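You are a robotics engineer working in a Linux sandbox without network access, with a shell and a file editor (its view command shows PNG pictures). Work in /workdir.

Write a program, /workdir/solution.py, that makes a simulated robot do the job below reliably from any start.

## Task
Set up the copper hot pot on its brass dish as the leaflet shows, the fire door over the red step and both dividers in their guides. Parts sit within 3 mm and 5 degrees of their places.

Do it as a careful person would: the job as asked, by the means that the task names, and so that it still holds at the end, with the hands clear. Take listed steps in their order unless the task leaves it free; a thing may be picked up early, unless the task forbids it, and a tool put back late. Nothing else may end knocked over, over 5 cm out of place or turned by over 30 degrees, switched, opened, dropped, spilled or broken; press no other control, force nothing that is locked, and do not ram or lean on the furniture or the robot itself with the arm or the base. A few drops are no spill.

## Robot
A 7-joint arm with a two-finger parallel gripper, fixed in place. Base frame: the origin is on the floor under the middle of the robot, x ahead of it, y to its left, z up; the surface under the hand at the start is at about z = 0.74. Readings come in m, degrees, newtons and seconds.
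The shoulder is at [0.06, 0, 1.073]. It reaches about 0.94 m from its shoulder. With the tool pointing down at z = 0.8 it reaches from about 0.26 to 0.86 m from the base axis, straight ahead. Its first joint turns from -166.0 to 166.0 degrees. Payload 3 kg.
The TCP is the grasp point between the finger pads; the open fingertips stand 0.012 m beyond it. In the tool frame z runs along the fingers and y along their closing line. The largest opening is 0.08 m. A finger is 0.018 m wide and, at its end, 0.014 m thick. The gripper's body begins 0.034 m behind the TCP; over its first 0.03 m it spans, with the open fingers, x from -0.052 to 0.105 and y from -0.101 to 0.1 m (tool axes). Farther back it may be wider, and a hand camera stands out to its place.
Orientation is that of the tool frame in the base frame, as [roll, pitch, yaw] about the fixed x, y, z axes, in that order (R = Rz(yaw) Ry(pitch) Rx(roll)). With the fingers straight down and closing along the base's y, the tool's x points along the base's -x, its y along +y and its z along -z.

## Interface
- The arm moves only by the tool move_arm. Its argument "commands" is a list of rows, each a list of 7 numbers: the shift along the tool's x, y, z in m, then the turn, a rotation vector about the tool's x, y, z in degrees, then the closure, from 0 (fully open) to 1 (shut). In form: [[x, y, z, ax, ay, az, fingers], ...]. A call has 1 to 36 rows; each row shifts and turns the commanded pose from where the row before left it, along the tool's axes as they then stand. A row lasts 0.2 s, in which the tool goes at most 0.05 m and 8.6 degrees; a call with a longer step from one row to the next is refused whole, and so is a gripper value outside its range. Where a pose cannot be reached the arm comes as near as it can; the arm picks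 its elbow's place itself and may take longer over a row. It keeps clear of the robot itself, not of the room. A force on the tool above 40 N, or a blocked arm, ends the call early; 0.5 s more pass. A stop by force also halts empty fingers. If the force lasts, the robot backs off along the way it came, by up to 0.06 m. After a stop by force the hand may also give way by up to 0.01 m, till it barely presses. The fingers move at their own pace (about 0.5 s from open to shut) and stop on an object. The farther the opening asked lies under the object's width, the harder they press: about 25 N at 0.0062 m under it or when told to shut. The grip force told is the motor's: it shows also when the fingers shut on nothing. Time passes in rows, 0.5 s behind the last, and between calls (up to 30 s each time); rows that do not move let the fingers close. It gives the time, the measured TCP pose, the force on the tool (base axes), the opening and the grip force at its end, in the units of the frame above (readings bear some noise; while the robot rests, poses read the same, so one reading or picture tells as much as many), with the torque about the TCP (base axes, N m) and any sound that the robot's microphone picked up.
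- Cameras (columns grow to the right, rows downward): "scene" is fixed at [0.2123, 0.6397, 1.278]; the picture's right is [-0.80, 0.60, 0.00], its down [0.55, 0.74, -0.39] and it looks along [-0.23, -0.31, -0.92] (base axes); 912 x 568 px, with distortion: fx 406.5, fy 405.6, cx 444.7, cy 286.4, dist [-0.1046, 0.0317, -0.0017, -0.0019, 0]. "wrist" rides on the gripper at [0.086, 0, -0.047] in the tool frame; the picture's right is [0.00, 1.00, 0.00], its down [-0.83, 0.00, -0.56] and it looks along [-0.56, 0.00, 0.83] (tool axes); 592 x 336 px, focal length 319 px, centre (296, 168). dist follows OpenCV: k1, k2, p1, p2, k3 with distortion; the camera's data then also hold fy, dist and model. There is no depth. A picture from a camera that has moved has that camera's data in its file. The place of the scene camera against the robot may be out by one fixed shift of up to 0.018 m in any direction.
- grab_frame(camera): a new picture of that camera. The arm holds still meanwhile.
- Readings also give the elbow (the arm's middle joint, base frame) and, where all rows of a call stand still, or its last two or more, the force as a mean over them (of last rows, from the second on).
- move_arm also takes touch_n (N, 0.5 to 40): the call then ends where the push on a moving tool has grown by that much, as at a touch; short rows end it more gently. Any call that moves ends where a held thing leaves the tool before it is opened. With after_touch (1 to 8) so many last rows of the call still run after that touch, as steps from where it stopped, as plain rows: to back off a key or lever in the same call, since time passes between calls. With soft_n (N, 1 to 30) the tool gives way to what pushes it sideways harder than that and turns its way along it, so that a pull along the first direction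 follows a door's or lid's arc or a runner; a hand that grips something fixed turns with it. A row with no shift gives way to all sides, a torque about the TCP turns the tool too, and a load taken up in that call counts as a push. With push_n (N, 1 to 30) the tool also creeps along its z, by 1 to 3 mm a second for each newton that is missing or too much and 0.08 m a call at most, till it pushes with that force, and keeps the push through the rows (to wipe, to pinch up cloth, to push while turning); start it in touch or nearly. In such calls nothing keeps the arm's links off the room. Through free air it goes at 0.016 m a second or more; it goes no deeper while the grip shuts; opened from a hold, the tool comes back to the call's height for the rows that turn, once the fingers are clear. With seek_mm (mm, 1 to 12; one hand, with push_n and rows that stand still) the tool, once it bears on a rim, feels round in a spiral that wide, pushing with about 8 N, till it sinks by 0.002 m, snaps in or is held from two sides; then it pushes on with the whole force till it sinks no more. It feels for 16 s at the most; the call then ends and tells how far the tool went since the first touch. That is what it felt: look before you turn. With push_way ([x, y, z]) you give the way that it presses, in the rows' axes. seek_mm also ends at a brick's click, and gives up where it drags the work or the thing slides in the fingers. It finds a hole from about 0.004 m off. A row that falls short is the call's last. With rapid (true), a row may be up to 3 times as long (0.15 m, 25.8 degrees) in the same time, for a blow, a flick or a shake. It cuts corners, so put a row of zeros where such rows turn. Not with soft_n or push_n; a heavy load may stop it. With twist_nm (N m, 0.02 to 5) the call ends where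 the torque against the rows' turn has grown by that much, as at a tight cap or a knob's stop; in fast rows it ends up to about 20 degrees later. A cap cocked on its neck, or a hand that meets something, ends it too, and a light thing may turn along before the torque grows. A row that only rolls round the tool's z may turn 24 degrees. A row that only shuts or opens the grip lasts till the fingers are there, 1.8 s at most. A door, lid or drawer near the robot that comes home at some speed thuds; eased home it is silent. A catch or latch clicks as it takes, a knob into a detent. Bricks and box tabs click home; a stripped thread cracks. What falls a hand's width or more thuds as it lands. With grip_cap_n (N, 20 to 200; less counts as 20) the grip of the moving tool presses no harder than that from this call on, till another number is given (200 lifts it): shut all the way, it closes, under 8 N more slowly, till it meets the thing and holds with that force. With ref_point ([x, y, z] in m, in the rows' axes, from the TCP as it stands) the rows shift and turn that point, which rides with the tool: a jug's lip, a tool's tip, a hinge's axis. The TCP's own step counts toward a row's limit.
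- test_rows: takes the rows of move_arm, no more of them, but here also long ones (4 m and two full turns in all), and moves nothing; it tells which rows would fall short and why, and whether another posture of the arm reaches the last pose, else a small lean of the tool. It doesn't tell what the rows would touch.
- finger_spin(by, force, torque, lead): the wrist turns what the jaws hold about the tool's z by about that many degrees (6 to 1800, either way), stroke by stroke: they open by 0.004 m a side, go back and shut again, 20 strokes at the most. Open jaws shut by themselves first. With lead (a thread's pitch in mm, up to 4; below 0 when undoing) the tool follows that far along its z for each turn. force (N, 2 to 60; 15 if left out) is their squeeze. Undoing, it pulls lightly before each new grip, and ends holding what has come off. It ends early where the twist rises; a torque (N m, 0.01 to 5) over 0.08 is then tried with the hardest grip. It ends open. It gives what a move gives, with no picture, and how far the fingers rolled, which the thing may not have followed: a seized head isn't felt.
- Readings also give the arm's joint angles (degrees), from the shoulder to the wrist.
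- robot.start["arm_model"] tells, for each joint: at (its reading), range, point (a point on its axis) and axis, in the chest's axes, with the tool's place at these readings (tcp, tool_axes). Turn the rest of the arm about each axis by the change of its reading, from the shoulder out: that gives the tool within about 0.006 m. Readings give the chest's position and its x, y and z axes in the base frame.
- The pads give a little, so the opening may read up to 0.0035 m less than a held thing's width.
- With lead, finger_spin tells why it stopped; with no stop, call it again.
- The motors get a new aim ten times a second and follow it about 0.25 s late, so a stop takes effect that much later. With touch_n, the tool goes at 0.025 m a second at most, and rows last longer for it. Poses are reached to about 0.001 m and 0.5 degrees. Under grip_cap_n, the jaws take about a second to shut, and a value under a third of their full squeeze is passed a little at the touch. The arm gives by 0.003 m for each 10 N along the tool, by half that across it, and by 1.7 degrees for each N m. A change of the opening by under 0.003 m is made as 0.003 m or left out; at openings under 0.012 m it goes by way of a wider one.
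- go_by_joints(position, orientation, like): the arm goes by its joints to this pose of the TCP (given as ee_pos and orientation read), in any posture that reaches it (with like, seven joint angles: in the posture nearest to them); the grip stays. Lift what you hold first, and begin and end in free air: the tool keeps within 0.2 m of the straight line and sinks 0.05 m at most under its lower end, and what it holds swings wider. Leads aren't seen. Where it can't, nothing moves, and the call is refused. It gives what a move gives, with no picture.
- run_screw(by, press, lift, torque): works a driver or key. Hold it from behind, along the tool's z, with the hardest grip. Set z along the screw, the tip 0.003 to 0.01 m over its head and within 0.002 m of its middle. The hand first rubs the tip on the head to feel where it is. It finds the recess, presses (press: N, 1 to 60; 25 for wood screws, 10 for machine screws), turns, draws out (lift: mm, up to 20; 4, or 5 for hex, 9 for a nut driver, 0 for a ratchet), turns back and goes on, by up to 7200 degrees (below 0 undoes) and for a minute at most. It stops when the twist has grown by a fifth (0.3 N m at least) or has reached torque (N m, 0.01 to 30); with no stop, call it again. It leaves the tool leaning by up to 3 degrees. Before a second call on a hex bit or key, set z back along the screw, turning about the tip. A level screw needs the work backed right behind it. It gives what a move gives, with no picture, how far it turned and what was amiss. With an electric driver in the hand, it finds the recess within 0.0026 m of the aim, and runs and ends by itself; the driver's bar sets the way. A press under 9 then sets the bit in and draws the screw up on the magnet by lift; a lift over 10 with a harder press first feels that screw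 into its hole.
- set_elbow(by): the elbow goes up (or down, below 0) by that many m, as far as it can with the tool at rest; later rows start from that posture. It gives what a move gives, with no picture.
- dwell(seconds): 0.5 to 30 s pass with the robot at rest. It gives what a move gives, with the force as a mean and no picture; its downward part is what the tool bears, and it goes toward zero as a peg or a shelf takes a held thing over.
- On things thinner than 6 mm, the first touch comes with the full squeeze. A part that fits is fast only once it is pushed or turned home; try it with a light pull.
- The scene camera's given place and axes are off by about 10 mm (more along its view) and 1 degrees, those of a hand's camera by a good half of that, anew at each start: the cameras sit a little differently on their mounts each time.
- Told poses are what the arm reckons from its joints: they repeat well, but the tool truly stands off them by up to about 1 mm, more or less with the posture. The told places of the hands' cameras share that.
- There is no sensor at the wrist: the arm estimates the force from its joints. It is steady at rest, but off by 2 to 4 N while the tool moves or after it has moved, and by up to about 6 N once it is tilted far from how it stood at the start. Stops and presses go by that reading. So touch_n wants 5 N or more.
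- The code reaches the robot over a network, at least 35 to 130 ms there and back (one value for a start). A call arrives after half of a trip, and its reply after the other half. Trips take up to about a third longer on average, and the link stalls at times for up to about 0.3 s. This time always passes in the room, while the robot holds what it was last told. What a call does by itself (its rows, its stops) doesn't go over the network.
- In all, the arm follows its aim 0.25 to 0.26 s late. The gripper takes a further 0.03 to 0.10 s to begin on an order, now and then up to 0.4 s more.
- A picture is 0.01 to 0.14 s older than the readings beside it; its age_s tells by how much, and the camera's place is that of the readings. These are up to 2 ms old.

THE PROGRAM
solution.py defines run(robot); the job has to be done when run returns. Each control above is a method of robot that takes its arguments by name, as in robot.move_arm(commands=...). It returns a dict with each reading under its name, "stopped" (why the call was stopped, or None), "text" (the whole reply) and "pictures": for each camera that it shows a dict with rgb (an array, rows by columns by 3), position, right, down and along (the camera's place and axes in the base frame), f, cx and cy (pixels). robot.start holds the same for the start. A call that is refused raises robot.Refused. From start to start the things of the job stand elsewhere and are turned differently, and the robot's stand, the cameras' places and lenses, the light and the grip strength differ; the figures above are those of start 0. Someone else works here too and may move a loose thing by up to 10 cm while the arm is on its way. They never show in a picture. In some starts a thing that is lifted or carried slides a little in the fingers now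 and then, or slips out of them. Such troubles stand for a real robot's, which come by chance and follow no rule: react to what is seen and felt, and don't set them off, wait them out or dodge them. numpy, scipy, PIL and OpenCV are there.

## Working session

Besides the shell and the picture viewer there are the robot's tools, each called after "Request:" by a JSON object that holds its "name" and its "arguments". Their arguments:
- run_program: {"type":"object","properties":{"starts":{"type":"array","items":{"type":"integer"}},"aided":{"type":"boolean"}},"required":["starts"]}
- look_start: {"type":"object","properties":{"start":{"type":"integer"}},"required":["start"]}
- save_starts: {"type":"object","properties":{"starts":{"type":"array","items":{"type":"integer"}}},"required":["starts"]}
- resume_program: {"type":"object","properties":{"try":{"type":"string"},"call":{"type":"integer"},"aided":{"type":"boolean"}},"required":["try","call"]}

Start 0 reads:
time: 0.0
ee_pos: [0.0489, 0.5033, 1.0329]
orientation: [180.0, 0.0, 180.0]
contact_force: [0.0, 0.0, 0.0]
ft_torque: [0.0, 0.0, 0.0]
grip_width: 0.08
grasp_force: 0.0
joint angles: [69.2, -5.4, 21.7, 130.4, 2.4, 54.7, 89.4]
elbow: [0.0482, 0.0539, 1.395]
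chest position: [0.0002, -0.0001, 1.073]
chest axes: [[1.0, 0.0, 0.0], [0.0, 1.0, 0.0], [0.0, 0.0, 1.0]]
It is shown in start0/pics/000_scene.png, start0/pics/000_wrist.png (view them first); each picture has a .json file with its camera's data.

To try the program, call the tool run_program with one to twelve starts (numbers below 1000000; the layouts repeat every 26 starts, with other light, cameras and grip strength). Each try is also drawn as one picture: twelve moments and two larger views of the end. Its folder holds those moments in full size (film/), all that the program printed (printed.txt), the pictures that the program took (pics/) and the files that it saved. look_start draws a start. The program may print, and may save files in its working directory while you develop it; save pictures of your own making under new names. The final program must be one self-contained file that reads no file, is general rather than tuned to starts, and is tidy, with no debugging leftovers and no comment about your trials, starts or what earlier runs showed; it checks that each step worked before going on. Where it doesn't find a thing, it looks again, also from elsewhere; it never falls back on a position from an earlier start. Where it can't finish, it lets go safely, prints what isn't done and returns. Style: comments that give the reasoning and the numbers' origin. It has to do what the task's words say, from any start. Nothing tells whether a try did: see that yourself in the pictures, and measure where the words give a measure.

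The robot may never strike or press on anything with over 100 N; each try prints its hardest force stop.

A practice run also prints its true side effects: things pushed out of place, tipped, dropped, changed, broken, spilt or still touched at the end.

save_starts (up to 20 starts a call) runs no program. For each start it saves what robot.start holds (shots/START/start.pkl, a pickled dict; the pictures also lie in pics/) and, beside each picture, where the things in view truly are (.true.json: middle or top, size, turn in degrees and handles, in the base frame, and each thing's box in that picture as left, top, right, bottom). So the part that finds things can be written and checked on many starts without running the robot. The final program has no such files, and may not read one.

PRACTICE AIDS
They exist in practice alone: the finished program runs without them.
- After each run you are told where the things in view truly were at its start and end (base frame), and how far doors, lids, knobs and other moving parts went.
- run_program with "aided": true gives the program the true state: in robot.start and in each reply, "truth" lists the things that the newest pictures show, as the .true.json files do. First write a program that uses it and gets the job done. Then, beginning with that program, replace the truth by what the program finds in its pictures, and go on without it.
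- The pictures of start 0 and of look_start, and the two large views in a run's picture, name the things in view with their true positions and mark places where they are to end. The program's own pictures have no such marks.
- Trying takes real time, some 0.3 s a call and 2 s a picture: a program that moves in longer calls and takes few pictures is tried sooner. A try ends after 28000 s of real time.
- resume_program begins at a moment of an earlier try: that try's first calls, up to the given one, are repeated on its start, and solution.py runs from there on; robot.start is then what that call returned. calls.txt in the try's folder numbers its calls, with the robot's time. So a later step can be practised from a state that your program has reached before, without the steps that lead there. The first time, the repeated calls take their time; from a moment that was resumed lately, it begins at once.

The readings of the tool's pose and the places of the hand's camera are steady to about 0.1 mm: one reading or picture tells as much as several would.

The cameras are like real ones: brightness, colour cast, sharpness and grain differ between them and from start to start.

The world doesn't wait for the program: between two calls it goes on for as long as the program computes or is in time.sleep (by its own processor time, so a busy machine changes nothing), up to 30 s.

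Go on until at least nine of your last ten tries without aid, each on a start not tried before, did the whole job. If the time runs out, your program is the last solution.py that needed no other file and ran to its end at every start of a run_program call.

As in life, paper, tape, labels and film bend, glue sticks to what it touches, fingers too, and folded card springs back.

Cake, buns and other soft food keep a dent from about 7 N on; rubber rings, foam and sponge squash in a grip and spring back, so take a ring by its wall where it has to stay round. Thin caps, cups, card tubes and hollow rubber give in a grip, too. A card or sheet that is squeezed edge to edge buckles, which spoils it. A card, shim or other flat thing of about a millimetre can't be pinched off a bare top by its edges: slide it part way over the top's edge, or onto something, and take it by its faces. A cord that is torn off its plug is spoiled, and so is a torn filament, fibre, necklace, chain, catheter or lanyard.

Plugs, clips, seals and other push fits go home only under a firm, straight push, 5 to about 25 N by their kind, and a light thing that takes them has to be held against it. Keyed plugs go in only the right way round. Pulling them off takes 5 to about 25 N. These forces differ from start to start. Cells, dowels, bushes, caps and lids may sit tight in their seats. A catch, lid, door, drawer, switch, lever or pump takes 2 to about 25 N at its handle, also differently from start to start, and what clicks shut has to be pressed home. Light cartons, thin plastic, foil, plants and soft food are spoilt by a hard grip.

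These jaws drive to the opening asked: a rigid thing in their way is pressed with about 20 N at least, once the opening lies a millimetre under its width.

```bash
cd /workdir && ls -laR . | head -50 && cat start0/pics/*.json; nproc; python3 -c "import cv2, scipy, numpy; print(cv2.__version__, scipy.__version__, numpy.__version__)"
```

```text
.:
total 16
drwxr-xr-x  4 agent agent 4096 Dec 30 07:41 .
drwxr-xr-x 22 root  root  4096 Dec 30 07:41 ..
drwxr-xr-x  2 agent agent 4096 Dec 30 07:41 pics
drwxr-xr-x  3 agent agent 4096 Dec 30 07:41 start0

./pics:
total 8
drwxr-xr-x 2 agent agent 4096 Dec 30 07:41 .
drwxr-xr-x 4 agent agent 4096 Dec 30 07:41 ..

./start0:
total 12
drwxr-xr-x 3 agent agent 4096 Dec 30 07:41 .
drwxr-xr-x 4 agent agent 4096 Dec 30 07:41 ..
drwxr-xr-x 2 agent agent 4096 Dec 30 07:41 pics

./start0/pics:
total 880
drwxr-xr-x 2 agent agent   4096 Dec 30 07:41 .
drwxr-xr-x 3 agent agent   4096 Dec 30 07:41 ..
-rw-r--r-- 1 agent agent    277 Jan  1  1970 000_scene.json
-rw-r--r-- 1 agent agent 607986 Jan  1  1970 000_scene.png
-rw-r--r-- 1 agent agent    197 Jan  1  1970 000_wrist.json
-rw-r--r-- 1 agent agent 270438 Jan  1  1970 000_wrist.png
{"position": [0.2123, 0.6397, 1.278], "right": [-0.8029, 0.5961, 0.0], "down": [0.5491, 0.7395, -0.3893], "along": [-0.2321, -0.3126, -0.9211], "f": 406.5, "cx": 444.7, "cy": 286.4, "fy": 405.6, "dist": [-0.1046, 0.0317, -0.0017, -0.0019, 0], "model": "radial", "age_s": 0.042}{"position": [-0.0373, 0.5037, 1.0796], "right": [-0.0002, 1.0, 0.0003], "down": [0.8266, -0.0001, 0.5628], "along": [0.5628, 0.0003, -0.8266], "f": 319.0, "cx": 296.0, "cy": 168.0, "age_s": 0.029}2
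4.12.0 1.16.1 2.3.5
```

View /workdir/start0/pics/000_scene.png

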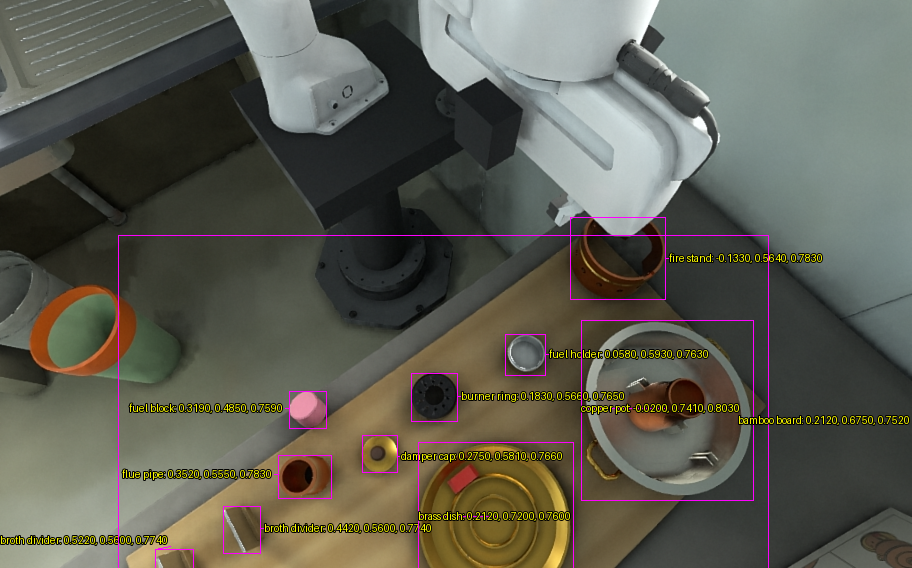

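View /workdir/start0/pics/000_wrist.png

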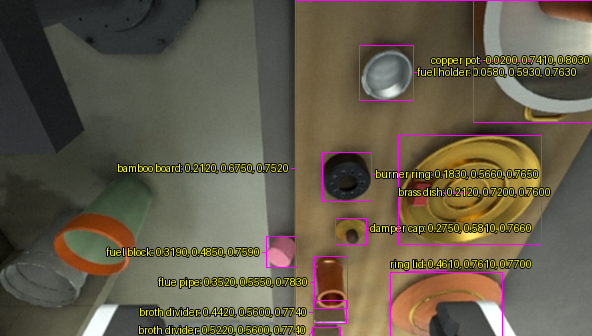

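Request:
{"name": "save_starts", "arguments": {"starts": [0,1,2,3,4,5,6,7,8,9,10,11,12]}}

```text
shots/0: start.pkl, pics/000_scene.true.json, pics/000_wrist.true.json
shots/1: start.pkl, pics/000_scene.true.json, pics/000_wrist.true.json
shots/2: start.pkl, pics/000_scene.true.json, pics/000_wrist.true.json
shots/3: start.pkl, pics/000_scene.true.json, pics/000_wrist.true.json
shots/4: start.pkl, pics/000_scene.true.json, pics/000_wrist.true.json
shots/5: start.pkl, pics/000_scene.true.json, pics/000_wrist.true.json
shots/6: start.pkl, pics/000_scene.true.json, pics/000_wrist.true.json
shots/7: start.pkl, pics/000_scene.true.json, pics/000_wrist.true.json
shots/8: start.pkl, pics/000_scene.true.json, pics/000_wrist.true.json
shots/9: start.pkl, pics/000_scene.true.json, pics/000_wrist.true.json
shots/10: start.pkl, pics/000_scene.true.json, pics/000_wrist.true.json
shots/11: start.pkl, pics/000_scene.true.json, pics/000_wrist.true.json
shots/12: start.pkl, pics/000_scene.true.json, pics/000_wrist.true.json
```

Request:
{"name": "look_start", "arguments": {"start": 1}}

```text
time: 0.0
ee_pos: [0.3966, 0.1374, 0.9953]
orientation: [180.0, 0.0, 180.0]
contact_force: [0.0, 0.0, 0.0]
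ft_torque: [0.0, 0.0, 0.0]
grip_width: 0.08
grasp_force: 0.1
joint angles: [21.1, -26.6, 1.2, 157.7, 0.7, 49.0, 21.7]
elbow: [-0.004, -0.0231, 1.392]
chest position: [-0.0001, 0.0003, 1.073]
chest axes: [[1.0, 0.0, 0.0], [0.0, 1.0, 0.0], [0.0, 0.0, 1.0]]
pictures: runs/002_start1/pics/000_scene.png, runs/002_start1/pics/000_wrist.png
```

```bash
cd /workdir && cat shots/0/pics/000_scene.true.json; echo; cat shots/0/pics/000_wrist.true.json; echo; python3 -c "
import pickle
d=pickle.load(open('shots/0/start.pkl','rb'))
for k,v in d.items():
    if k=='pictures':
        for c,p in v.items(): print(c,{a:(b.shape if hasattr(b,'shape') else b) for a,b in p.items()})
    else: print(k,v)
"; ls -R shots/0 runs
```

```text
{"time_s": 0.0, "things": [{"name": "fuel holder", "centre": [0.058, 0.593, 0.763], "size": [0.048, 0.048, 0.022], "yaw": 41.0, "tilt": 0, "foot_top_z": [0.752, 0.774], "box": [505, 334, 545, 375]}, {"name": "fuel block", "centre": [0.319, 0.485, 0.759], "size": [0.037, 0.037, 0.028], "yaw": -55.0, "tilt": 22, "foot_top_z": [0.737, 0.782], "box": [289, 391, 326, 428]}, {"name": "burner ring", "centre": [0.183, 0.566, 0.765], "size": [0.056, 0.056, 0.026], "yaw": 167.0, "tilt": 0, "foot_top_z": [0.752, 0.778], "box": [411, 373, 457, 421]}, {"name": "fire stand", "centre": [-0.133, 0.564, 0.783], "size": [0.11, 0.111, 0.062], "yaw": -100.0, "tilt": 0, "foot_top_z": [0.752, 0.814], "box": [570, 217, 665, 299]}, {"name": "copper pot", "centre": [-0.02, 0.741, 0.803], "size": [0.23, 0.194, 0.102], "yaw": 0.0, "tilt": 0, "foot_top_z": [0.752, 0.854], "box": [581, 320, 753, 500]}, {"name": "broth divider", "centre": [0.442, 0.56, 0.774], "size": [0.003, 0.05, 0.044], "yaw": 0.0, "tilt": 0, "foot_top_z": [0.752, 0.796], "box": [223, 506, 260, 553]}, {"name": "broth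 divider", "centre": [0.522, 0.56, 0.774], "size": [0.003, 0.05, 0.044], "yaw": 0.0, "tilt": 0, "foot_top_z": [0.752, 0.796], "box": [155, 549, 193, 586]}, {"name": "ring lid", "centre": [0.461, 0.761, 0.77], "size": [0.184, 0.184, 0.036], "yaw": -119.0, "tilt": 0, "foot_top_z": [0.752, 0.788]}, {"name": "flue pipe", "centre": [0.352, 0.555, 0.783], "size": [0.043, 0.043, 0.063], "yaw": 0.0, "tilt": 0, "foot_top_z": [0.752, 0.815], "box": [278, 455, 331, 498]}, {"name": "damper cap", "centre": [0.275, 0.581, 0.766], "size": [0.042, 0.042, 0.029], "yaw": -154.0, "tilt": 0, "foot_top_z": [0.752, 0.781], "box": [362, 435, 397, 472]}, {"name": "bamboo board", "centre": [0.212, 0.675, 0.752], "size": [0.74, 0.34, 0.024], "yaw": 0.0, "tilt": 0, "foot_top_z": [0.74, 0.764], "box": [118, 235, 768, 583]}, {"name": "brass dish", "centre": [0.212, 0.72, 0.76], "size": [0.17, 0.17, 0.017], "yaw": 0.0, "tilt": 0, "foot_top_z": [0.752, 0.769], "box": [418, 442, 573, 593]}]}
{"time_s": 0.0, "things": [{"name": "fuel holder", "centre": [0.058, 0.593, 0.763], "size": [0.048, 0.048, 0.022], "yaw": 41.0, "tilt": 0, "foot_top_z": [0.752, 0.774], "box": [359, 45, 413, 100]}, {"name": "fuel block", "centre": [0.319, 0.485, 0.759], "size": [0.037, 0.037, 0.028], "yaw": -55.0, "tilt": 22, "foot_top_z": [0.737, 0.782], "box": [266, 236, 297, 267]}, {"name": "burner ring", "centre": [0.183, 0.566, 0.765], "size": [0.056, 0.056, 0.026], "yaw": 167.0, "tilt": 0, "foot_top_z": [0.752, 0.778], "box": [322, 152, 371, 201]}, {"name": "fire stand", "centre": [-0.133, 0.564, 0.783], "size": [0.11, 0.111, 0.062], "yaw": -100.0, "tilt": 0, "foot_top_z": [0.752, 0.814]}, {"name": "copper pot", "centre": [-0.02, 0.741, 0.803], "size": [0.23, 0.194, 0.102], "yaw": 0.0, "tilt": 0, "foot_top_z": [0.752, 0.854],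 "box": [473, 0, 592, 122]}, {"name": "broth divider", "centre": [0.442, 0.56, 0.774], "size": [0.003, 0.05, 0.044], "yaw": 0.0, "tilt": 0, "foot_top_z": [0.752, 0.796], "box": [313, 300, 346, 323]}, {"name": "broth divider", "centre": [0.522, 0.56, 0.774], "size": [0.003, 0.05, 0.044], "yaw": 0.0, "tilt": 0, "foot_top_z": [0.752, 0.796], "box": [312, 327, 340, 336]}, {"name": "ring lid", "centre": [0.461, 0.761, 0.77], "size": [0.184, 0.184, 0.036], "yaw": -119.0, "tilt": 0, "foot_top_z": [0.752, 0.788], "box": [390, 272, 502, 336]}, {"name": "flue pipe", "centre": [0.352, 0.555, 0.783], "size": [0.043, 0.043, 0.063], "yaw": 0.0, "tilt": 0, "foot_top_z": [0.752, 0.815], "box": [314, 256, 347, 308]}, {"name": "damper cap", "centre": [0.275, 0.581, 0.766], "size": [0.042, 0.042, 0.029], "yaw": -154.0, "tilt": 0, "foot_top_z": [0.752, 0.781], "box": [335, 218, 366, 244]}, {"name": "bamboo board", "centre": [0.212, 0.675, 0.752], "size": [0.74, 0.34, 0.024], "yaw": 0.0, "tilt": 0, "foot_top_z": [0.74, 0.764], "box": [295, 0, 592, 336]}, {"name": "brass dish", "centre": [0.212, 0.72, 0.76], "size": [0.17, 0.17, 0.017], "yaw": 0.0, "tilt": 0, "foot_top_z": [0.752, 0.769], "box": [398, 135, 541, 244]}]}
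stopped None
text time: 0.0
ee_pos: [0.0489, 0.5033, 1.0329]
orientation: [180.0, 0.0, 180.0]
contact_force: [0.0, 0.0, 0.0]
ft_torque: [0.0, 0.0, 0.0]
grip_width: 0.08
grasp_force: 0.0
joint angles: [69.2, -5.4, 21.7, 130.4, 2.4, 54.7, 89.4]
elbow: [0.0482, 0.0539, 1.395]
chest position: [0.0002, -0.0001, 1.073]
chest axes: [[1.0, 0.0, 0.0], [0.0, 1.0, 0.0], [0.0, 0.0, 1.0]]
time 0.0
ee_pos [0.0489, 0.5033, 1.0329]
orientation [180.0, 0.0, 180.0]
contact_force [0.0, 0.0, 0.0]
ft_torque [0.0, 0.0, 0.0]
grip_width 0.08
grasp_force 0.0
joint angles [69.2, -5.4, 21.7, 130.4, 2.4, 54.7, 89.4]
elbow [0.0482, 0.0539, 1.395]
chest position [0.0002, -0.0001, 1.073]
chest axes [[1.0, 0.0, 0.0], [0.0, 1.0, 0.0], [0.0, 0.0, 1.0]]
scene {'position': (3,), 'right': (3,), 'down': (3,), 'along': (3,), 'f': 406.5, 'cx': 444.7, 'cy': 286.4, 'fy': 405.6, 'dist': (5,), 'model': 'radial', 'age_s': 0.042, 'rgb': (568, 912, 3)}
wrist {'position': (3,), 'right': (3,), 'down': (3,), 'along': (3,), 'f': 319.0, 'cx': 296.0, 'cy': 168.0, 'age_s': 0.029, 'rgb': (336, 592, 3)}
arm_model {'at': [69.21, -5.41, 21.73, 130.36, 2.44, 54.7, 89.44], 'range': [[-164.0, 164.0], [-99.0, 99.0], [-164.0, 164.0], [6.0, 174.0], [-164.0, 164.0], [-33.0, 179.0], [-209.0, 119.0]], 'point': [[0.06, 0.0, 0.0], [0.06, 0.0, 0.0], [0.0494, -0.0279, 0.3146], [0.0479, 0.0543, 0.3218], [0.048, 0.4153, 0.1672], [0.048, 0.4153, 0.1672], [0.0489, 0.5033, 0.0601]], 'axis': [[0.0, 0.0, 1.0], [-0.9349, 0.3549, 0.0], [-0.0335, -0.0882, 0.9955], [-0.9993, -0.0149, -0.0349], [0.008, 0.816, -0.578], [-1.0, 0.0097, -0.0002], [0.0002, -0.0001, -1.0]], 'slides': [False, False, False, False, False, False, False], 'tcp': [0.0489, 0.5033, -0.0399], 'tool_axes': [[-1.0, -0.0002, -0.0002], [-0.0002, 1.0, -0.0001], [0.0002, -0.0001, -1.0]]}
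runs:
002_start1

runs/002_start1:
pics

runs/002_start1/pics:
000_scene.json
000_scene.png
000_wrist.json
000_wrist.png

shots/0:
pics
start.pkl

shots/0/pics:
000_scene.json
000_scene.png
000_scene.true.json
000_wrist.json
000_wrist.png
000_wrist.true.json
```

View /workdir/runs/002_start1/pics/000_scene.png

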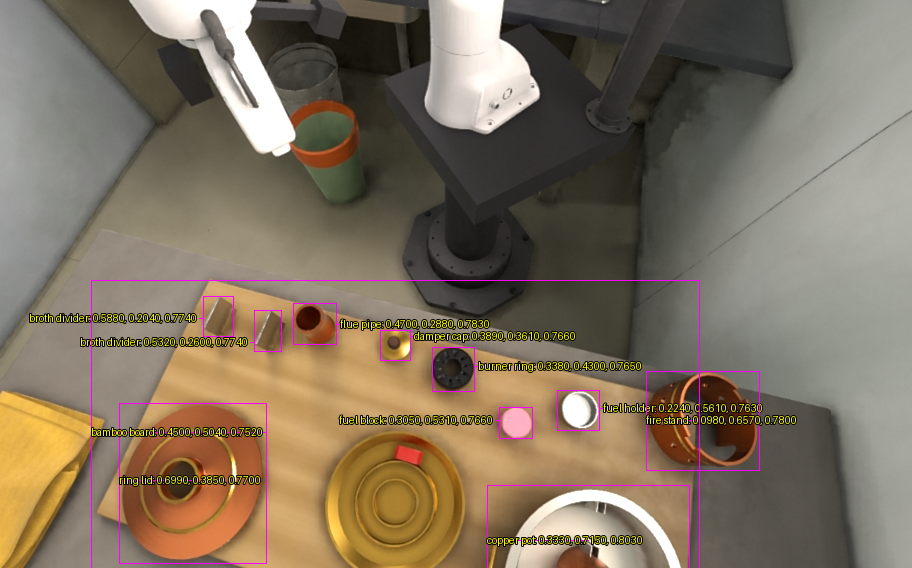

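View /workdir/runs/002_start1/pics/000_wrist.png

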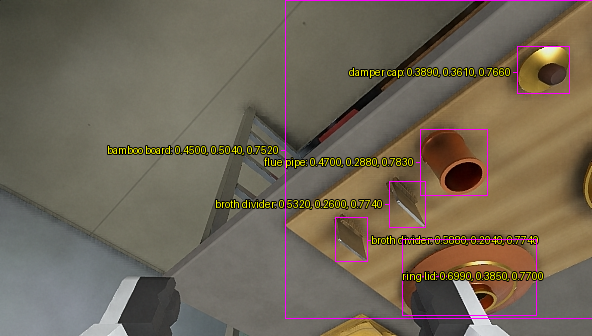

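Request:
{"name": "save_starts", "arguments": {"starts": [13,14,15,16,17,18,19,20,21,22,23,24,25]}}

```text
shots/13: start.pkl, pics/000_scene.true.json, pics/000_wrist.true.json
shots/14: start.pkl, pics/000_scene.true.json, pics/000_wrist.true.json
shots/15: start.pkl, pics/000_scene.true.json, pics/000_wrist.true.json
shots/16: start.pkl, pics/000_scene.true.json, pics/000_wrist.true.json
shots/17: start.pkl, pics/000_scene.true.json, pics/000_wrist.true.json
shots/18: start.pkl, pics/000_scene.true.json, pics/000_wrist.true.json
shots/19: start.pkl, pics/000_scene.true.json, pics/000_wrist.true.json
shots/20: start.pkl, pics/000_scene.true.json, pics/000_wrist.true.json
shots/21: start.pkl, pics/000_scene.true.json, pics/000_wrist.true.json
shots/22: start.pkl, pics/000_scene.true.json, pics/000_wrist.true.json
shots/23: start.pkl, pics/000_scene.true.json, pics/000_wrist.true.json
shots/24: start.pkl, pics/000_scene.true.json, pics/000_wrist.true.json
shots/25: start.pkl, pics/000_scene.true.json, pics/000_wrist.true.json
```

```bash
cd /workdir && cat > /tmp/t.py <<'E'
import json,pickle,numpy as np
for s in range(26):
    try: d=pickle.load(open(f'shots/{s}/start.pkl','rb'))
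    except Exception as e: continue
    th={}
    for c in ('scene','wrist'):
        for t in json.load(open(f'shots/{s}/pics/000_{c}.true.json'))['things']:
            th[(t['name'],tuple(t['centre']))]=t
    b=[t for t in th.values() if t['name']=='bamboo board'][0]
    a=np.radians(b['yaw']);R=np.array([[np.cos(a),-np.sin(a)],[np.sin(a),np.cos(a)]])
    print('START',s,'ee',d['ee_pos'],d['orientation'],'board',b['centre'],b['yaw'],b['size'],'cam',np.round(d['pictures']['scene']['position'],2), d['chest position'])
    for t in th.values():
        if t is b: continue
        l=R.T@(np.array(t['centre'][:2])-b['centre'][:2])
        print('    %-14s'%t['name'],t['centre'],'loc',np.round(l,3),'r=%.2f'%np.hypot(t['centre'][0]-.06,t['centre'][1]),t['size'],'yaw',(t['yaw']-b['yaw']+180)%360-180,'tilt',t['tilt'],t['foot_top_z'])
E
python3 /tmp/t.py | head -170
```

```text
START 0 ee [0.0489, 0.5033, 1.0329] [180.0, 0.0, 180.0] board [0.212, 0.675, 0.752] 0.0 [0.74, 0.34, 0.024] cam [0.21 0.64 1.28] [0.0002, -0.0001, 1.073]
    fuel holder    [0.058, 0.593, 0.763] loc [-0.154 -0.082] r=0.59 [0.048, 0.048, 0.022] yaw 41.0 tilt 0 [0.752, 0.774]
    fuel block     [0.319, 0.485, 0.759] loc [ 0.107 -0.19 ] r=0.55 [0.037, 0.037, 0.028] yaw -55.0 tilt 22 [0.737, 0.782]
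    burner ring    [0.183, 0.566, 0.765] loc [-0.029 -0.109] r=0.58 [0.056, 0.056, 0.026] yaw 167.0 tilt 0 [0.752, 0.778]
    fire stand     [-0.133, 0.564, 0.783] loc [-0.345 -0.111] r=0.60 [0.11, 0.111, 0.062] yaw -100.0 tilt 0 [0.752, 0.814]
    copper pot     [-0.02, 0.741, 0.803] loc [-0.232  0.066] r=0.75 [0.23, 0.194, 0.102] yaw 0.0 tilt 0 [0.752, 0.854]
    broth divider  [0.442, 0.56, 0.774] loc [ 0.23  -0.115] r=0.68 [0.003, 0.05, 0.044] yaw 0.0 tilt 0 [0.752, 0.796]
    broth divider  [0.522, 0.56, 0.774] loc [ 0.31  -0.115] r=0.73 [0.003, 0.05, 0.044] yaw 0.0 tilt 0 [0.752, 0.796]
    ring lid       [0.461, 0.761, 0.77] loc [0.249 0.086] r=0.86 [0.184, 0.184, 0.036] yaw -119.0 tilt 0 [0.752, 0.788]
    flue pipe      [0.352, 0.555, 0.783] loc [ 0.14 -0.12] r=0.63 [0.043, 0.043, 0.063] yaw 0.0 tilt 0 [0.752, 0.815]
    damper cap     [0.275, 0.581, 0.766] loc [ 0.063 -0.094] r=0.62 [0.042, 0.042, 0.029] yaw -154.0 tilt 0 [0.752, 0.781]
    brass dish     [0.212, 0.72, 0.76] loc [0.    0.045] r=0.74 [0.17, 0.17, 0.017] yaw 0.0 tilt 0 [0.752, 0.769]
START 1 ee [0.3966, 0.1374, 0.9953] [180.0, 0.0, 180.0] board [0.45, 0.504, 0.752] -45.0 [0.74, 0.34, 0.024] cam [0.39 0.49 1.28] [-0.0001, 0.0003, 1.073]
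    fuel holder    [0.224, 0.561, 0.763] loc [-0.2  -0.12] r=0.58 [0.048, 0.048, 0.022] yaw 0.0 tilt 0 [0.752, 0.774]
    fuel block     [0.305, 0.531, 0.766] loc [-0.122 -0.083] r=0.58 [0.037, 0.037, 0.028] yaw -52.0 tilt 0 [0.752, 0.78]
    burner ring    [0.338, 0.43, 0.765] loc [-0.027 -0.132] r=0.51 [0.056, 0.056, 0.026] yaw 22.0 tilt 0 [0.752, 0.778]
    fire stand     [0.098, 0.657, 0.78] loc [-0.357 -0.141] r=0.66 [0.11, 0.111, 0.062] yaw -134.0 tilt 10 [0.739, 0.821]
    copper pot     [0.333, 0.715, 0.803] loc [-0.232  0.066] r=0.77 [0.23, 0.194, 0.102] yaw 0.0 tilt 0 [0.752, 0.854]
    broth divider  [0.532, 0.26, 0.774] loc [ 0.231 -0.115] r=0.54 [0.003, 0.05, 0.044] yaw 0.0 tilt 0 [0.752, 0.796]
    broth divider  [0.588, 0.204, 0.774] loc [ 0.31  -0.115] r=0.57 [0.003, 0.05, 0.044] yaw 0.0 tilt 0 [0.752, 0.796]
    ring lid       [0.699, 0.385, 0.77] loc [0.26  0.092] r=0.75 [0.184, 0.184, 0.036] yaw 132.0 tilt 0 [0.752, 0.788]
    flue pipe      [0.47, 0.288, 0.783] loc [ 0.167 -0.139] r=0.50 [0.043, 0.043, 0.063] yaw 177.0 tilt 0 [0.752, 0.815]
    damper cap     [0.389, 0.361, 0.766] loc [ 0.058 -0.144] r=0.49 [0.042, 0.042, 0.029] yaw -177.0 tilt 0 [0.752, 0.781]
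START 2 ee [0.3457, 0.3403, 1.0544] [-180.0, 0.0, -180.0] board [0.556, 0.398, 0.752] -45.0 [0.74, 0.34, 0.024] cam [ 0.24 -0.49  1.45] [0.0, 0.0, 1.0729]
    fuel holder    [0.354, 0.484, 0.763] loc [-0.204 -0.082] r=0.57 [0.048, 0.048, 0.022] yaw 28.0 tilt 0 [0.752, 0.774]
    fuel block     [0.539, 0.156, 0.76] loc [ 0.159 -0.183] r=0.50 [0.037, 0.037, 0.028] yaw 19.0 tilt 28 [0.737, 0.784]
    burner ring    [0.422, 0.31, 0.765] loc [-0.033 -0.157] r=0.48 [0.056, 0.056, 0.026] yaw 75.0 tilt 0 [0.752, 0.778]
    fire stand     [0.247, 0.544, 0.783] loc [-0.322 -0.115] r=0.58 [0.11, 0.111, 0.062] yaw 166.0 tilt 0 [0.752, 0.814]
    copper pot     [0.439, 0.609, 0.803] loc [-0.232  0.066] r=0.72 [0.23, 0.194, 0.102] yaw 0.0 tilt 0 [0.752, 0.854]
    broth divider  [0.638, 0.154, 0.774] loc [ 0.231 -0.115] r=0.60 [0.003, 0.05, 0.044] yaw 0.0 tilt 0 [0.752, 0.796]
    broth divider  [0.694, 0.098, 0.774] loc [ 0.31  -0.115] r=0.64 [0.003, 0.05, 0.044] yaw 0.0 tilt 0 [0.752, 0.796]
    ring lid       [0.781, 0.308, 0.77] loc [0.223 0.095] r=0.78 [0.184, 0.184, 0.036] yaw 165.0 tilt 0 [0.752, 0.788]
    flue pipe      [0.634, 0.212, 0.783] loc [ 0.187 -0.076] r=0.61 [0.043, 0.043, 0.063] yaw -23.0 tilt 0 [0.752, 0.815]
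    damper cap     [0.518, 0.259, 0.766] loc [ 0.071 -0.125] r=0.53 [0.042, 0.042, 0.029] yaw -119.0 tilt 0 [0.752, 0.781]
    brass dish     [0.588, 0.43, 0.76] loc [-0.     0.045] r=0.68 [0.17, 0.17, 0.017] yaw 0.0 tilt 0 [0.752, 0.769]
START 3 ee [0.2373, 0.4576, 1.0034] [180.0, 0.0, 179.9] board [0.262, 0.625, 0.752] 0.0 [0.74, 0.34, 0.024] cam [0.06 0.65 1.28] [-0.0001, 0.0, 1.0729]
    fuel holder    [0.014, 0.48, 0.763] loc [-0.248 -0.145] r=0.48 [0.048, 0.048, 0.022] yaw 17.0 tilt 0 [0.752, 0.774]
    fuel block     [0.09, 0.467, 0.766] loc [-0.172 -0.158] r=0.47 [0.037, 0.037, 0.028] yaw 12.0 tilt 0 [0.752, 0.78]
    burner ring    [0.231, 0.47, 0.765] loc [-0.031 -0.155] r=0.50 [0.056, 0.056, 0.026] yaw 25.0 tilt 0 [0.752, 0.778]
    fire stand     [-0.099, 0.499, 0.781] loc [-0.361 -0.126] r=0.52 [0.11, 0.111, 0.062] yaw 170.0 tilt 11 [0.736, 0.826]
    copper pot     [0.03, 0.691, 0.803] loc [-0.232  0.066] r=0.69 [0.23, 0.194, 0.102] yaw 0.0 tilt 0 [0.752, 0.854]
    broth divider  [0.492, 0.51, 0.774] loc [ 0.23  -0.115] r=0.67 [0.003, 0.05, 0.044] yaw 0.0 tilt 0 [0.752, 0.796]
    broth divider  [0.572, 0.51, 0.774] loc [ 0.31  -0.115] r=0.72 [0.003, 0.05, 0.044] yaw 0.0 tilt 0 [0.752, 0.796]
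    ring lid       [0.496, 0.707, 0.77] loc [0.234 0.082] r=0.83 [0.184, 0.184, 0.036] yaw -4.0 tilt 0 [0.752, 0.788]
    flue pipe      [0.44, 0.51, 0.783] loc [ 0.178 -0.115] r=0.64 [0.043, 0.043, 0.063] yaw 146.0 tilt 0 [0.752, 0.815]
    damper cap     [0.336, 0.538, 0.766] loc [ 0.074 -0.087] r=0.60 [0.042, 0.042, 0.029] yaw -76.0 tilt 0 [0.752, 0.781]
    brass dish     [0.262, 0.67, 0.76] loc [0.    0.045] r=0.70 [0.17, 0.17, 0.017] yaw 0.0 tilt 0 [0.752, 0.769]
START 4 ee [0.475, 0.097, 1.0161] [-180.0, -0.1, 180.0] board [0.556, 0.398, 0.752] -45.0 [0.74, 0.34, 0.024] cam [ 0.24 -0.49  1.29] [-0.0001, -0.0001, 1.0729]
    fuel holder    [0.356, 0.499, 0.763] loc [-0.213 -0.07 ] r=0.58 [0.048, 0.048, 0.022] yaw -86.0 tilt 0 [0.752, 0.774]
    fuel block     [0.252, 0.475, 0.766] loc [-0.269 -0.161] r=0.51 [0.037, 0.037, 0.028] yaw 165.0 tilt 0 [0.752, 0.78]
    burner ring    [0.641, 0.274, 0.765] loc [ 0.148 -0.028] r=0.64 [0.056, 0.056, 0.026] yaw -119.0 tilt 0 [0.752, 0.778]
    fire stand     [0.2, 0.591, 0.78] loc [-0.388 -0.115] r=0.61 [0.11, 0.111, 0.062] yaw -1.0 tilt 10 [0.739, 0.82]
    copper pot     [0.439, 0.609, 0.803] loc [-0.232  0.066] r=0.72 [0.23, 0.194, 0.102] yaw 0.0 tilt 0 [0.752, 0.854]
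    broth divider  [0.638, 0.154, 0.774] loc [ 0.231 -0.115] r=0.60 [0.003, 0.05, 0.044] yaw 0.0 tilt 0 [0.752, 0.796]
    broth divider  [0.694, 0.098, 0.774] loc [ 0.31  -0.115] r=0.64 [0.003, 0.05, 0.044] yaw 0.0 tilt 0 [0.752, 0.796]
    ring lid       [0.812, 0.212, 0.77] loc [0.313 0.049] r=0.78 [0.184, 0.184, 0.036] yaw -179.0 tilt 0 [0.752, 0.788]
    flue pipe      [0.578, 0.152, 0.783] loc [ 0.19  -0.158] r=0.54 [0.043, 0.043, 0.063] yaw -10.0 tilt 0 [0.752, 0.815]
    damper cap     [0.483, 0.241, 0.766] loc [ 0.059 -0.163] r=0.49 [0.042, 0.042, 0.029] yaw -151.0 tilt 0 [0.752, 0.781]
    brass dish     [0.588, 0.43, 0.76] loc [-0.     0.045] r=0.68 [0.17, 0.17, 0.017] yaw 0.0 tilt 0 [0.752, 0.769]Traceback (most recent call last):
  File "/tmp/t.py", line 9, in <module>
    b=[t for t in th.values() if t['name']=='bamboo board'][0]
      ~~~~~~~~~~~~~~~~~~~~~~~~~~~~~~~~~~~~~~~~~~~~~~~~~~~~~^^^
IndexError: list index out of range
```

```bash
cd /workdir && cat > /tmp/t.py <<'E'
import json,pickle,numpy as np
for s in range(26):
    d=pickle.load(open(f'shots/{s}/start.pkl','rb'))
    th={}
    for c in ('scene','wrist'):
        for t in json.load(open(f'shots/{s}/pics/000_{c}.true.json'))['things']:
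            th[(t['name'],tuple(t['centre']))]=t
    bs=[t for t in th.values() if t['name']=='bamboo board']
    b=bs[0] if bs else None
    print('START',s,'ee',np.round(d['ee_pos'],2),'board',b and (b['centre'][:2],b['yaw']),'cam',np.round(d['pictures']['scene']['position'],2), len(th))
    if not b:
        print('   ',[(t['name'],t['centre']) for t in th.values()]); continue
    a=np.radians(b['yaw']);R=np.array([[np.cos(a),-np.sin(a)],[np.sin(a),np.cos(a)]])
    o=''
    for t in th.values():
        if t is b: continue
        l=R.T@(np.array(t['centre'][:2])-b['centre'][:2])
        if 'divider' in t['name'] or 'dish' in t['name'] or 'pot' in t['name']:
            if s>0 and (t['yaw']==b['yaw']): continue
        o+=' %s(%d,%d%s r%.2f)'%(t['name'].split()[-1],l[0]*1000,l[1]*1000,' T%d'%t['tilt'] if t['tilt'] else '',np.hypot(t['centre'][0]-.06,t['centre'][1]))
    print('   ',o)
E
python3 /tmp/t.py
python3 - <<'E'
import pickle,cv2,numpy as np
for k,rng in enumerate([range(0,9),range(9,18),range(18,26)]):
    ims=[]
    for s in rng:
        d=pickle.load(open(f'/workdir/shots/{s}/start.pkl','rb'))
        im=cv2.resize(d['pictures']['scene']['rgb'][...,::-1],(640,399),interpolation=cv2.INTER_AREA).copy()
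        cv2.putText(im,str(s),(5,25),0,1,(0,0,255),2); ims.append(im)
    while len(ims)<9: ims.append(np.zeros_like(ims[0]))
    cv2.imwrite(f'/tmp/m{k}.png',np.vstack([np.hstack(ims[i:i+3]) for i in (0,3,6)]))
E
```

```text
START 0 ee [0.05 0.5  1.03] board ([0.212, 0.675], 0.0) cam [0.21 0.64 1.28] 12
     holder(-154,-82 r0.59) block(107,-190 T22 r0.55) ring(-28,-109 r0.58) stand(-345,-111 r0.60) pot(-231,65 r0.75) divider(230,-114 r0.68) divider(310,-114 r0.73) lid(249,85 r0.86) pipe(139,-120 r0.63) cap(63,-94 r0.62) dish(0,44 r0.74)
START 1 ee [0.4  0.14 1.  ] board ([0.45, 0.504], -45.0) cam [0.39 0.49 1.28] 11
     holder(-200,-119 r0.58) block(-121,-83 r0.58) ring(-26,-131 r0.51) stand(-357,-140 T10 r0.66) lid(260,91 r0.75) pipe(166,-138 r0.50) cap(57,-144 r0.49)
START 2 ee [0.35 0.34 1.05] board ([0.556, 0.398], -45.0) cam [ 0.24 -0.49  1.45] 12
     holder(-203,-82 r0.57) block(159,-183 T28 r0.50) ring(-32,-156 r0.48) stand(-321,-115 r0.58) lid(222,95 r0.78) pipe(186,-76 r0.61) cap(71,-125 r0.53)
START 3 ee [0.24 0.46 1.  ] board ([0.262, 0.625], 0.0) cam [0.06 0.65 1.28] 12
     holder(-248,-145 r0.48) block(-172,-157 r0.47) ring(-31,-155 r0.50) stand(-361,-126 T11 r0.52) lid(234,81 r0.83) pipe(178,-114 r0.64) cap(74,-86 r0.60)
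START 4 ee [0.48 0.1  1.02] board ([0.556, 0.398], -45.0) cam [ 0.24 -0.49  1.29] 12
     holder(-212,-70 r0.58) block(-269,-160 r0.51) ring(147,-27 r0.64) stand(-388,-115 T10 r0.61) lid(312,49 r0.78) pipe(189,-158 r0.54) cap(59,-162 r0.49)
START 5 ee [0.42 0.25 1.08] board None cam [0.06 0.5  1.44] 10
    [('fuel holder', [0.062, 0.555, 0.763]), ('fuel block', [0.115, 0.486, 0.754]), ('burner ring', [0.222, 0.514, 0.765]), ('fire stand', [-0.046, 0.567, 0.783]), ('copper pot', [0.03, 0.741, 0.803]), ('broth divider', [0.492, 0.56, 0.774]), ('broth divider', [0.572, 0.56, 0.774]), ('ring lid', [0.539, 0.723, 0.77]), ('flue pipe', [0.388, 0.486, 0.772]), ('damper cap', [0.324, 0.59, 0.766])]
START 6 ee [-0.16  0.34  1.01] board None cam [0.39 0.64 1.44] 10
    [('fuel holder', [0.012, 0.555, 0.763]), ('fuel block', [0.154, 0.491, 0.76]), ('burner ring', [0.194, 0.583, 0.765]), ('fire stand', [-0.112, 0.543, 0.783]), ('copper pot', [-0.02, 0.741, 0.803]), ('broth divider', [0.442, 0.56, 0.774]), ('broth divider', [0.522, 0.56, 0.774]), ('ring lid', [0.507, 0.741, 0.77]), ('flue pipe', [0.287, 0.585, 0.783]), ('damper cap', [0.389, 0.489, 0.757])]
START 7 ee [0.35 0.42 1.08] board ([0.262, 0.625], 0.0) cam [0.06 0.51 1.28] 12
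     holder(-204,-77 r0.55) block(81,-184 T29 r0.52) ring(-40,-155 r0.50) stand(-308,-107 r0.53) lid(284,41 r0.82) pipe(185,-117 r0.64) cap(42,-91 r0.59)
START 8 ee [0.37 0.31 1.08] board None cam [0.05 0.64 1.44] 10
    [('fuel holder', [0.062, 0.555, 0.763]), ('fuel block', [0.228, 0.578, 0.766]), ('burner ring', [0.21, 0.492, 0.761]), ('fire stand', [-0.091, 0.56, 0.783]), ('copper pot', [0.03, 0.741, 0.803]), ('broth divider', [0.492, 0.56, 0.774]), ('broth divider', [0.572, 0.56, 0.774]), ('ring lid', [0.526, 0.758, 0.77]), ('flue pipe', [0.393, 0.585, 0.783]), ('damper cap', [0.318, 0.57, 0.766])]
START 9 ee [0.11 0.38 1.05] board None cam [0.39 0.49 1.44] 10
    [('fuel holder', [0.062, 0.555, 0.763]), ('fuel block', [0.145, 0.515, 0.766]), ('burner ring', [0.216, 0.576, 0.765]), ('fire stand', [-0.073, 0.559, 0.783]), ('copper pot', [0.03, 0.741, 0.803]), ('broth divider', [0.492, 0.56, 0.774]), ('broth divider', [0.572, 0.56, 0.774]), ('ring lid', [0.46, 0.733, 0.77]), ('flue pipe', [0.338, 0.561, 0.783]), ('damper cap', [0.301, 0.489, 0.757])]
START 10 ee [0.38 0.41 1.03] board ([0.521, 0.433], -45.0) cam [ 0.41 -0.48  1.45] 12
     holder(-200,-119 r0.54) block(42,-199 T90 r0.44) ring(-49,-165 r0.47) stand(-354,-129 T12 r0.60) lid(282,53 r0.75) pipe(145,-137 r0.52) cap(62,-88 r0.55)
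START 11 ee [0.4  0.07 1.03] board None cam [0.05 0.64 1.44] 10
    [('fuel holder', [0.279, 0.525, 0.763]), ('fuel block', [0.188, 0.502, 0.76]), ('burner ring', [0.525, 0.375, 0.765]), ('fire stand', [0.156, 0.646, 0.783]), ('copper pot', [0.333, 0.715, 0.803]), ('broth divider', [0.532, 0.26, 0.774]), ('broth divider', [0.588, 0.204, 0.774]), ('ring lid', [0.702, 0.323, 0.77]), ('flue pipe', [0.39, 0.387, 0.783]), ('damper cap', [0.31, 0.443, 0.766])]
START 12 ee [0.18 0.51 1.01] board ([0.38, 0.575], -45.0) cam [ 0.39 -0.63  1.45] 12
     holder(-200,-120 r0.64) block(63,-104 r0.54) ring(-39,-120 r0.56) stand(-354,-118 r0.74) lid(282,60 r0.70) pipe(161,-157 r0.48) cap(50,-185 T36 r0.47)
START 13 ee [-0.14  0.47  1.09] board None cam [0.39 0.49 1.44] 10
    [('fuel holder', [0.018, 0.59, 0.763]), ('fuel block', [0.095, 0.52, 0.766]), ('burner ring', [0.201, 0.52, 0.765]), ('fire stand', [-0.096, 0.567, 0.783]), ('copper pot', [-0.02, 0.741, 0.803]), ('broth divider', [0.442, 0.56, 0.774]), ('broth divider', [0.522, 0.56, 0.774]), ('ring lid', [0.468, 0.784, 0.77]), ('flue pipe', [0.403, 0.546, 0.783]), ('damper cap', [0.286, 0.518, 0.766])]
START 14 ee [0.27 0.44 1.04] board ([0.521, 0.433], -45.0) cam [0.4  0.5  1.28] 12
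     holder(-187,-95 r0.56) block(-188,-187 T23 r0.48) ring(-13,-125 r0.51) stand(-323,-122 r0.59) lid(204,44 r0.71) pipe(162,-107 r0.56) cap(286,-185 T11 r0.54)
START 15 ee [0.21 0.41 1.06] board ([0.521, 0.433], -45.0) cam [0.39 0.49 1.44] 11
     holder(-198,-78 r0.58) block(59,-124 r0.51) ring(-34,-92 r0.54) stand(-352,-147 T10 r0.59) lid(279,33 r0.73) pipe(-117,-154 r0.49) cap(183,-185 T11 r0.49)
START 16 ee [0.32 0.46 1.09] board ([0.45, 0.504], -45.0) cam [0.4  0.64 1.28] 12
     holder(-214,-74 r0.63) block(2,-188 T23 r0.45) ring(-118,-90 r0.58) stand(-342,-119 r0.66) lid(234,93 r0.74) pipe(190,-101 r0.54) cap(77,-118 r0.51)
START 17 ee [-0.19  0.51  1.07] board None cam [0.39 0.51 1.44] 10
    [('fuel holder', [0.012, 0.505, 0.763]), ('fuel block', [0.09, 0.505, 0.766]), ('burner ring', [0.2, 0.448, 0.763]), ('fire stand', [-0.119, 0.494, 0.783]), ('copper pot', [-0.02, 0.691, 0.803]), ('broth divider', [0.442, 0.51, 0.774]), ('broth divider', [0.522, 0.51, 0.774]), ('ring lid', [0.456, 0.731, 0.77]), ('flue pipe', [0.378, 0.468, 0.783]), ('damper cap', [0.288, 0.484, 0.766])]
START 18 ee [0.3  0.44 1.02] board ([0.212, 0.725], 0.0) cam [0.06 0.65 1.44] 12
     holder(-152,-97 r0.63) block(-161,-183 T29 r0.54) ring(-39,-164 r0.57) stand(-308,-107 r0.64) lid(262,46 r0.88) pipe(177,-115 r0.69) cap(71,-95 r0.67)
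START 19 ee [-0.04  0.48  1.07] board None cam [0.39 0.49 1.44] 10
    [('fuel holder', [0.104, 0.663, 0.763]), ('fuel block', [0.246, 0.544, 0.766]), ('burner ring', [0.301, 0.511, 0.765]), ('fire stand', [-0.004, 0.756, 0.778]), ('copper pot', [0.262, 0.786, 0.803]), ('broth divider', [0.461, 0.331, 0.774]), ('broth divider', [0.518, 0.274, 0.774]), ('ring lid', [0.677, 0.448, 0.77]), ('flue pipe', [0.489, 0.47, 0.783]), ('damper cap', [0.265, 0.427, 0.759])]
START 20 ee [0.52 0.05 1.06] board None cam [0.4  0.63 1.44] 10
    [('fuel holder', [0.214, 0.532, 0.763]), ('fuel block', [0.279, 0.506, 0.766]), ('burner ring', [0.337, 0.448, 0.765]), ('fire stand', [0.127, 0.634, 0.783]), ('copper pot', [0.32, 0.726, 0.803]), ('broth divider', [0.532, 0.26, 0.774]), ('broth divider', [0.588, 0.204, 0.774]), ('ring lid', [0.712, 0.387, 0.77]), ('flue pipe', [0.464, 0.356, 0.783]), ('damper cap', [0.383, 0.346, 0.766])]
START 21 ee [0.37 0.16 1.07] board None cam [0.22 0.63 1.44] 10
    [('fuel holder', [0.124, 0.511, 0.763]), ('fuel block', [0.131, 0.415, 0.754]), ('burner ring', [0.216, 0.451, 0.765]), ('fire stand', [-0.021, 0.647, 0.783]), ('copper pot', [0.17, 0.723, 0.803]), ('broth divider', [0.39, 0.26, 0.774]), ('broth divider', [0.447, 0.204, 0.774]), ('ring lid', [0.528, 0.425, 0.77]), ('flue pipe', [0.283, 0.399, 0.783]), ('damper cap', [0.374, 0.174, 0.759])]
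START 22 ee [0.37 0.42 1.03] board ([0.592, 0.292], -45.0) cam [ 0.24 -0.63  1.45] 13
     holder(-159,-147 r0.44) block(-230,-197 r0.39) ring(-39,-120 r0.48) stand(-381,-124 T10 r0.50) pot(-267,63 r0.65) lid(271,67 r0.79) pipe(153,-161 r0.53) cap(84,-94 r0.55) leaflet(-166,309 r0.89)
START 23 ee [-0.08  0.44  1.02] board None cam [0.05 0.64 1.44] 10
    [('fuel holder', [0.112, 0.505, 0.763]), ('fuel block', [0.19, 0.505, 0.766]), ('burner ring', [0.29, 0.535, 0.765]), ('fire stand', [-0.008, 0.488, 0.783]), ('copper pot', [0.08, 0.691, 0.803]), ('broth divider', [0.542, 0.51, 0.774]), ('broth divider', [0.622, 0.51, 0.774]), ('ring lid', [0.583, 0.65, 0.77]), ('flue pipe', [0.428, 0.48, 0.783]), ('damper cap', [0.257, 0.438, 0.757])]
START 24 ee [0.53 0.06 1.05] board ([0.592, 0.292], -45.0) cam [ 0.05 -0.48  1.44] 12
     holder(-200,-119 r0.46) block(-121,-120 r0.46) ring(-55,-111 r0.49) stand(-307,-108 r0.49) pot(-323,72 r0.67) lid(314,123 T6 r0.86) pipe(144,-12 r0.65) cap(36,-113 r0.51)
START 25 ee [0.3  0.41 1.  ] board ([0.309, 0.504], -45.0) cam [0.39 0.65 1.44] 12
     holder(-200,-119 r0.56) block(-122,-119 r0.51) ring(-40,-119 r0.47) stand(-318,-129 r0.64) pot(-304,53 r0.76) lid(257,50 r0.59) pipe(173,-102 r0.43) cap(347,-186 T31 r0.38)
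```

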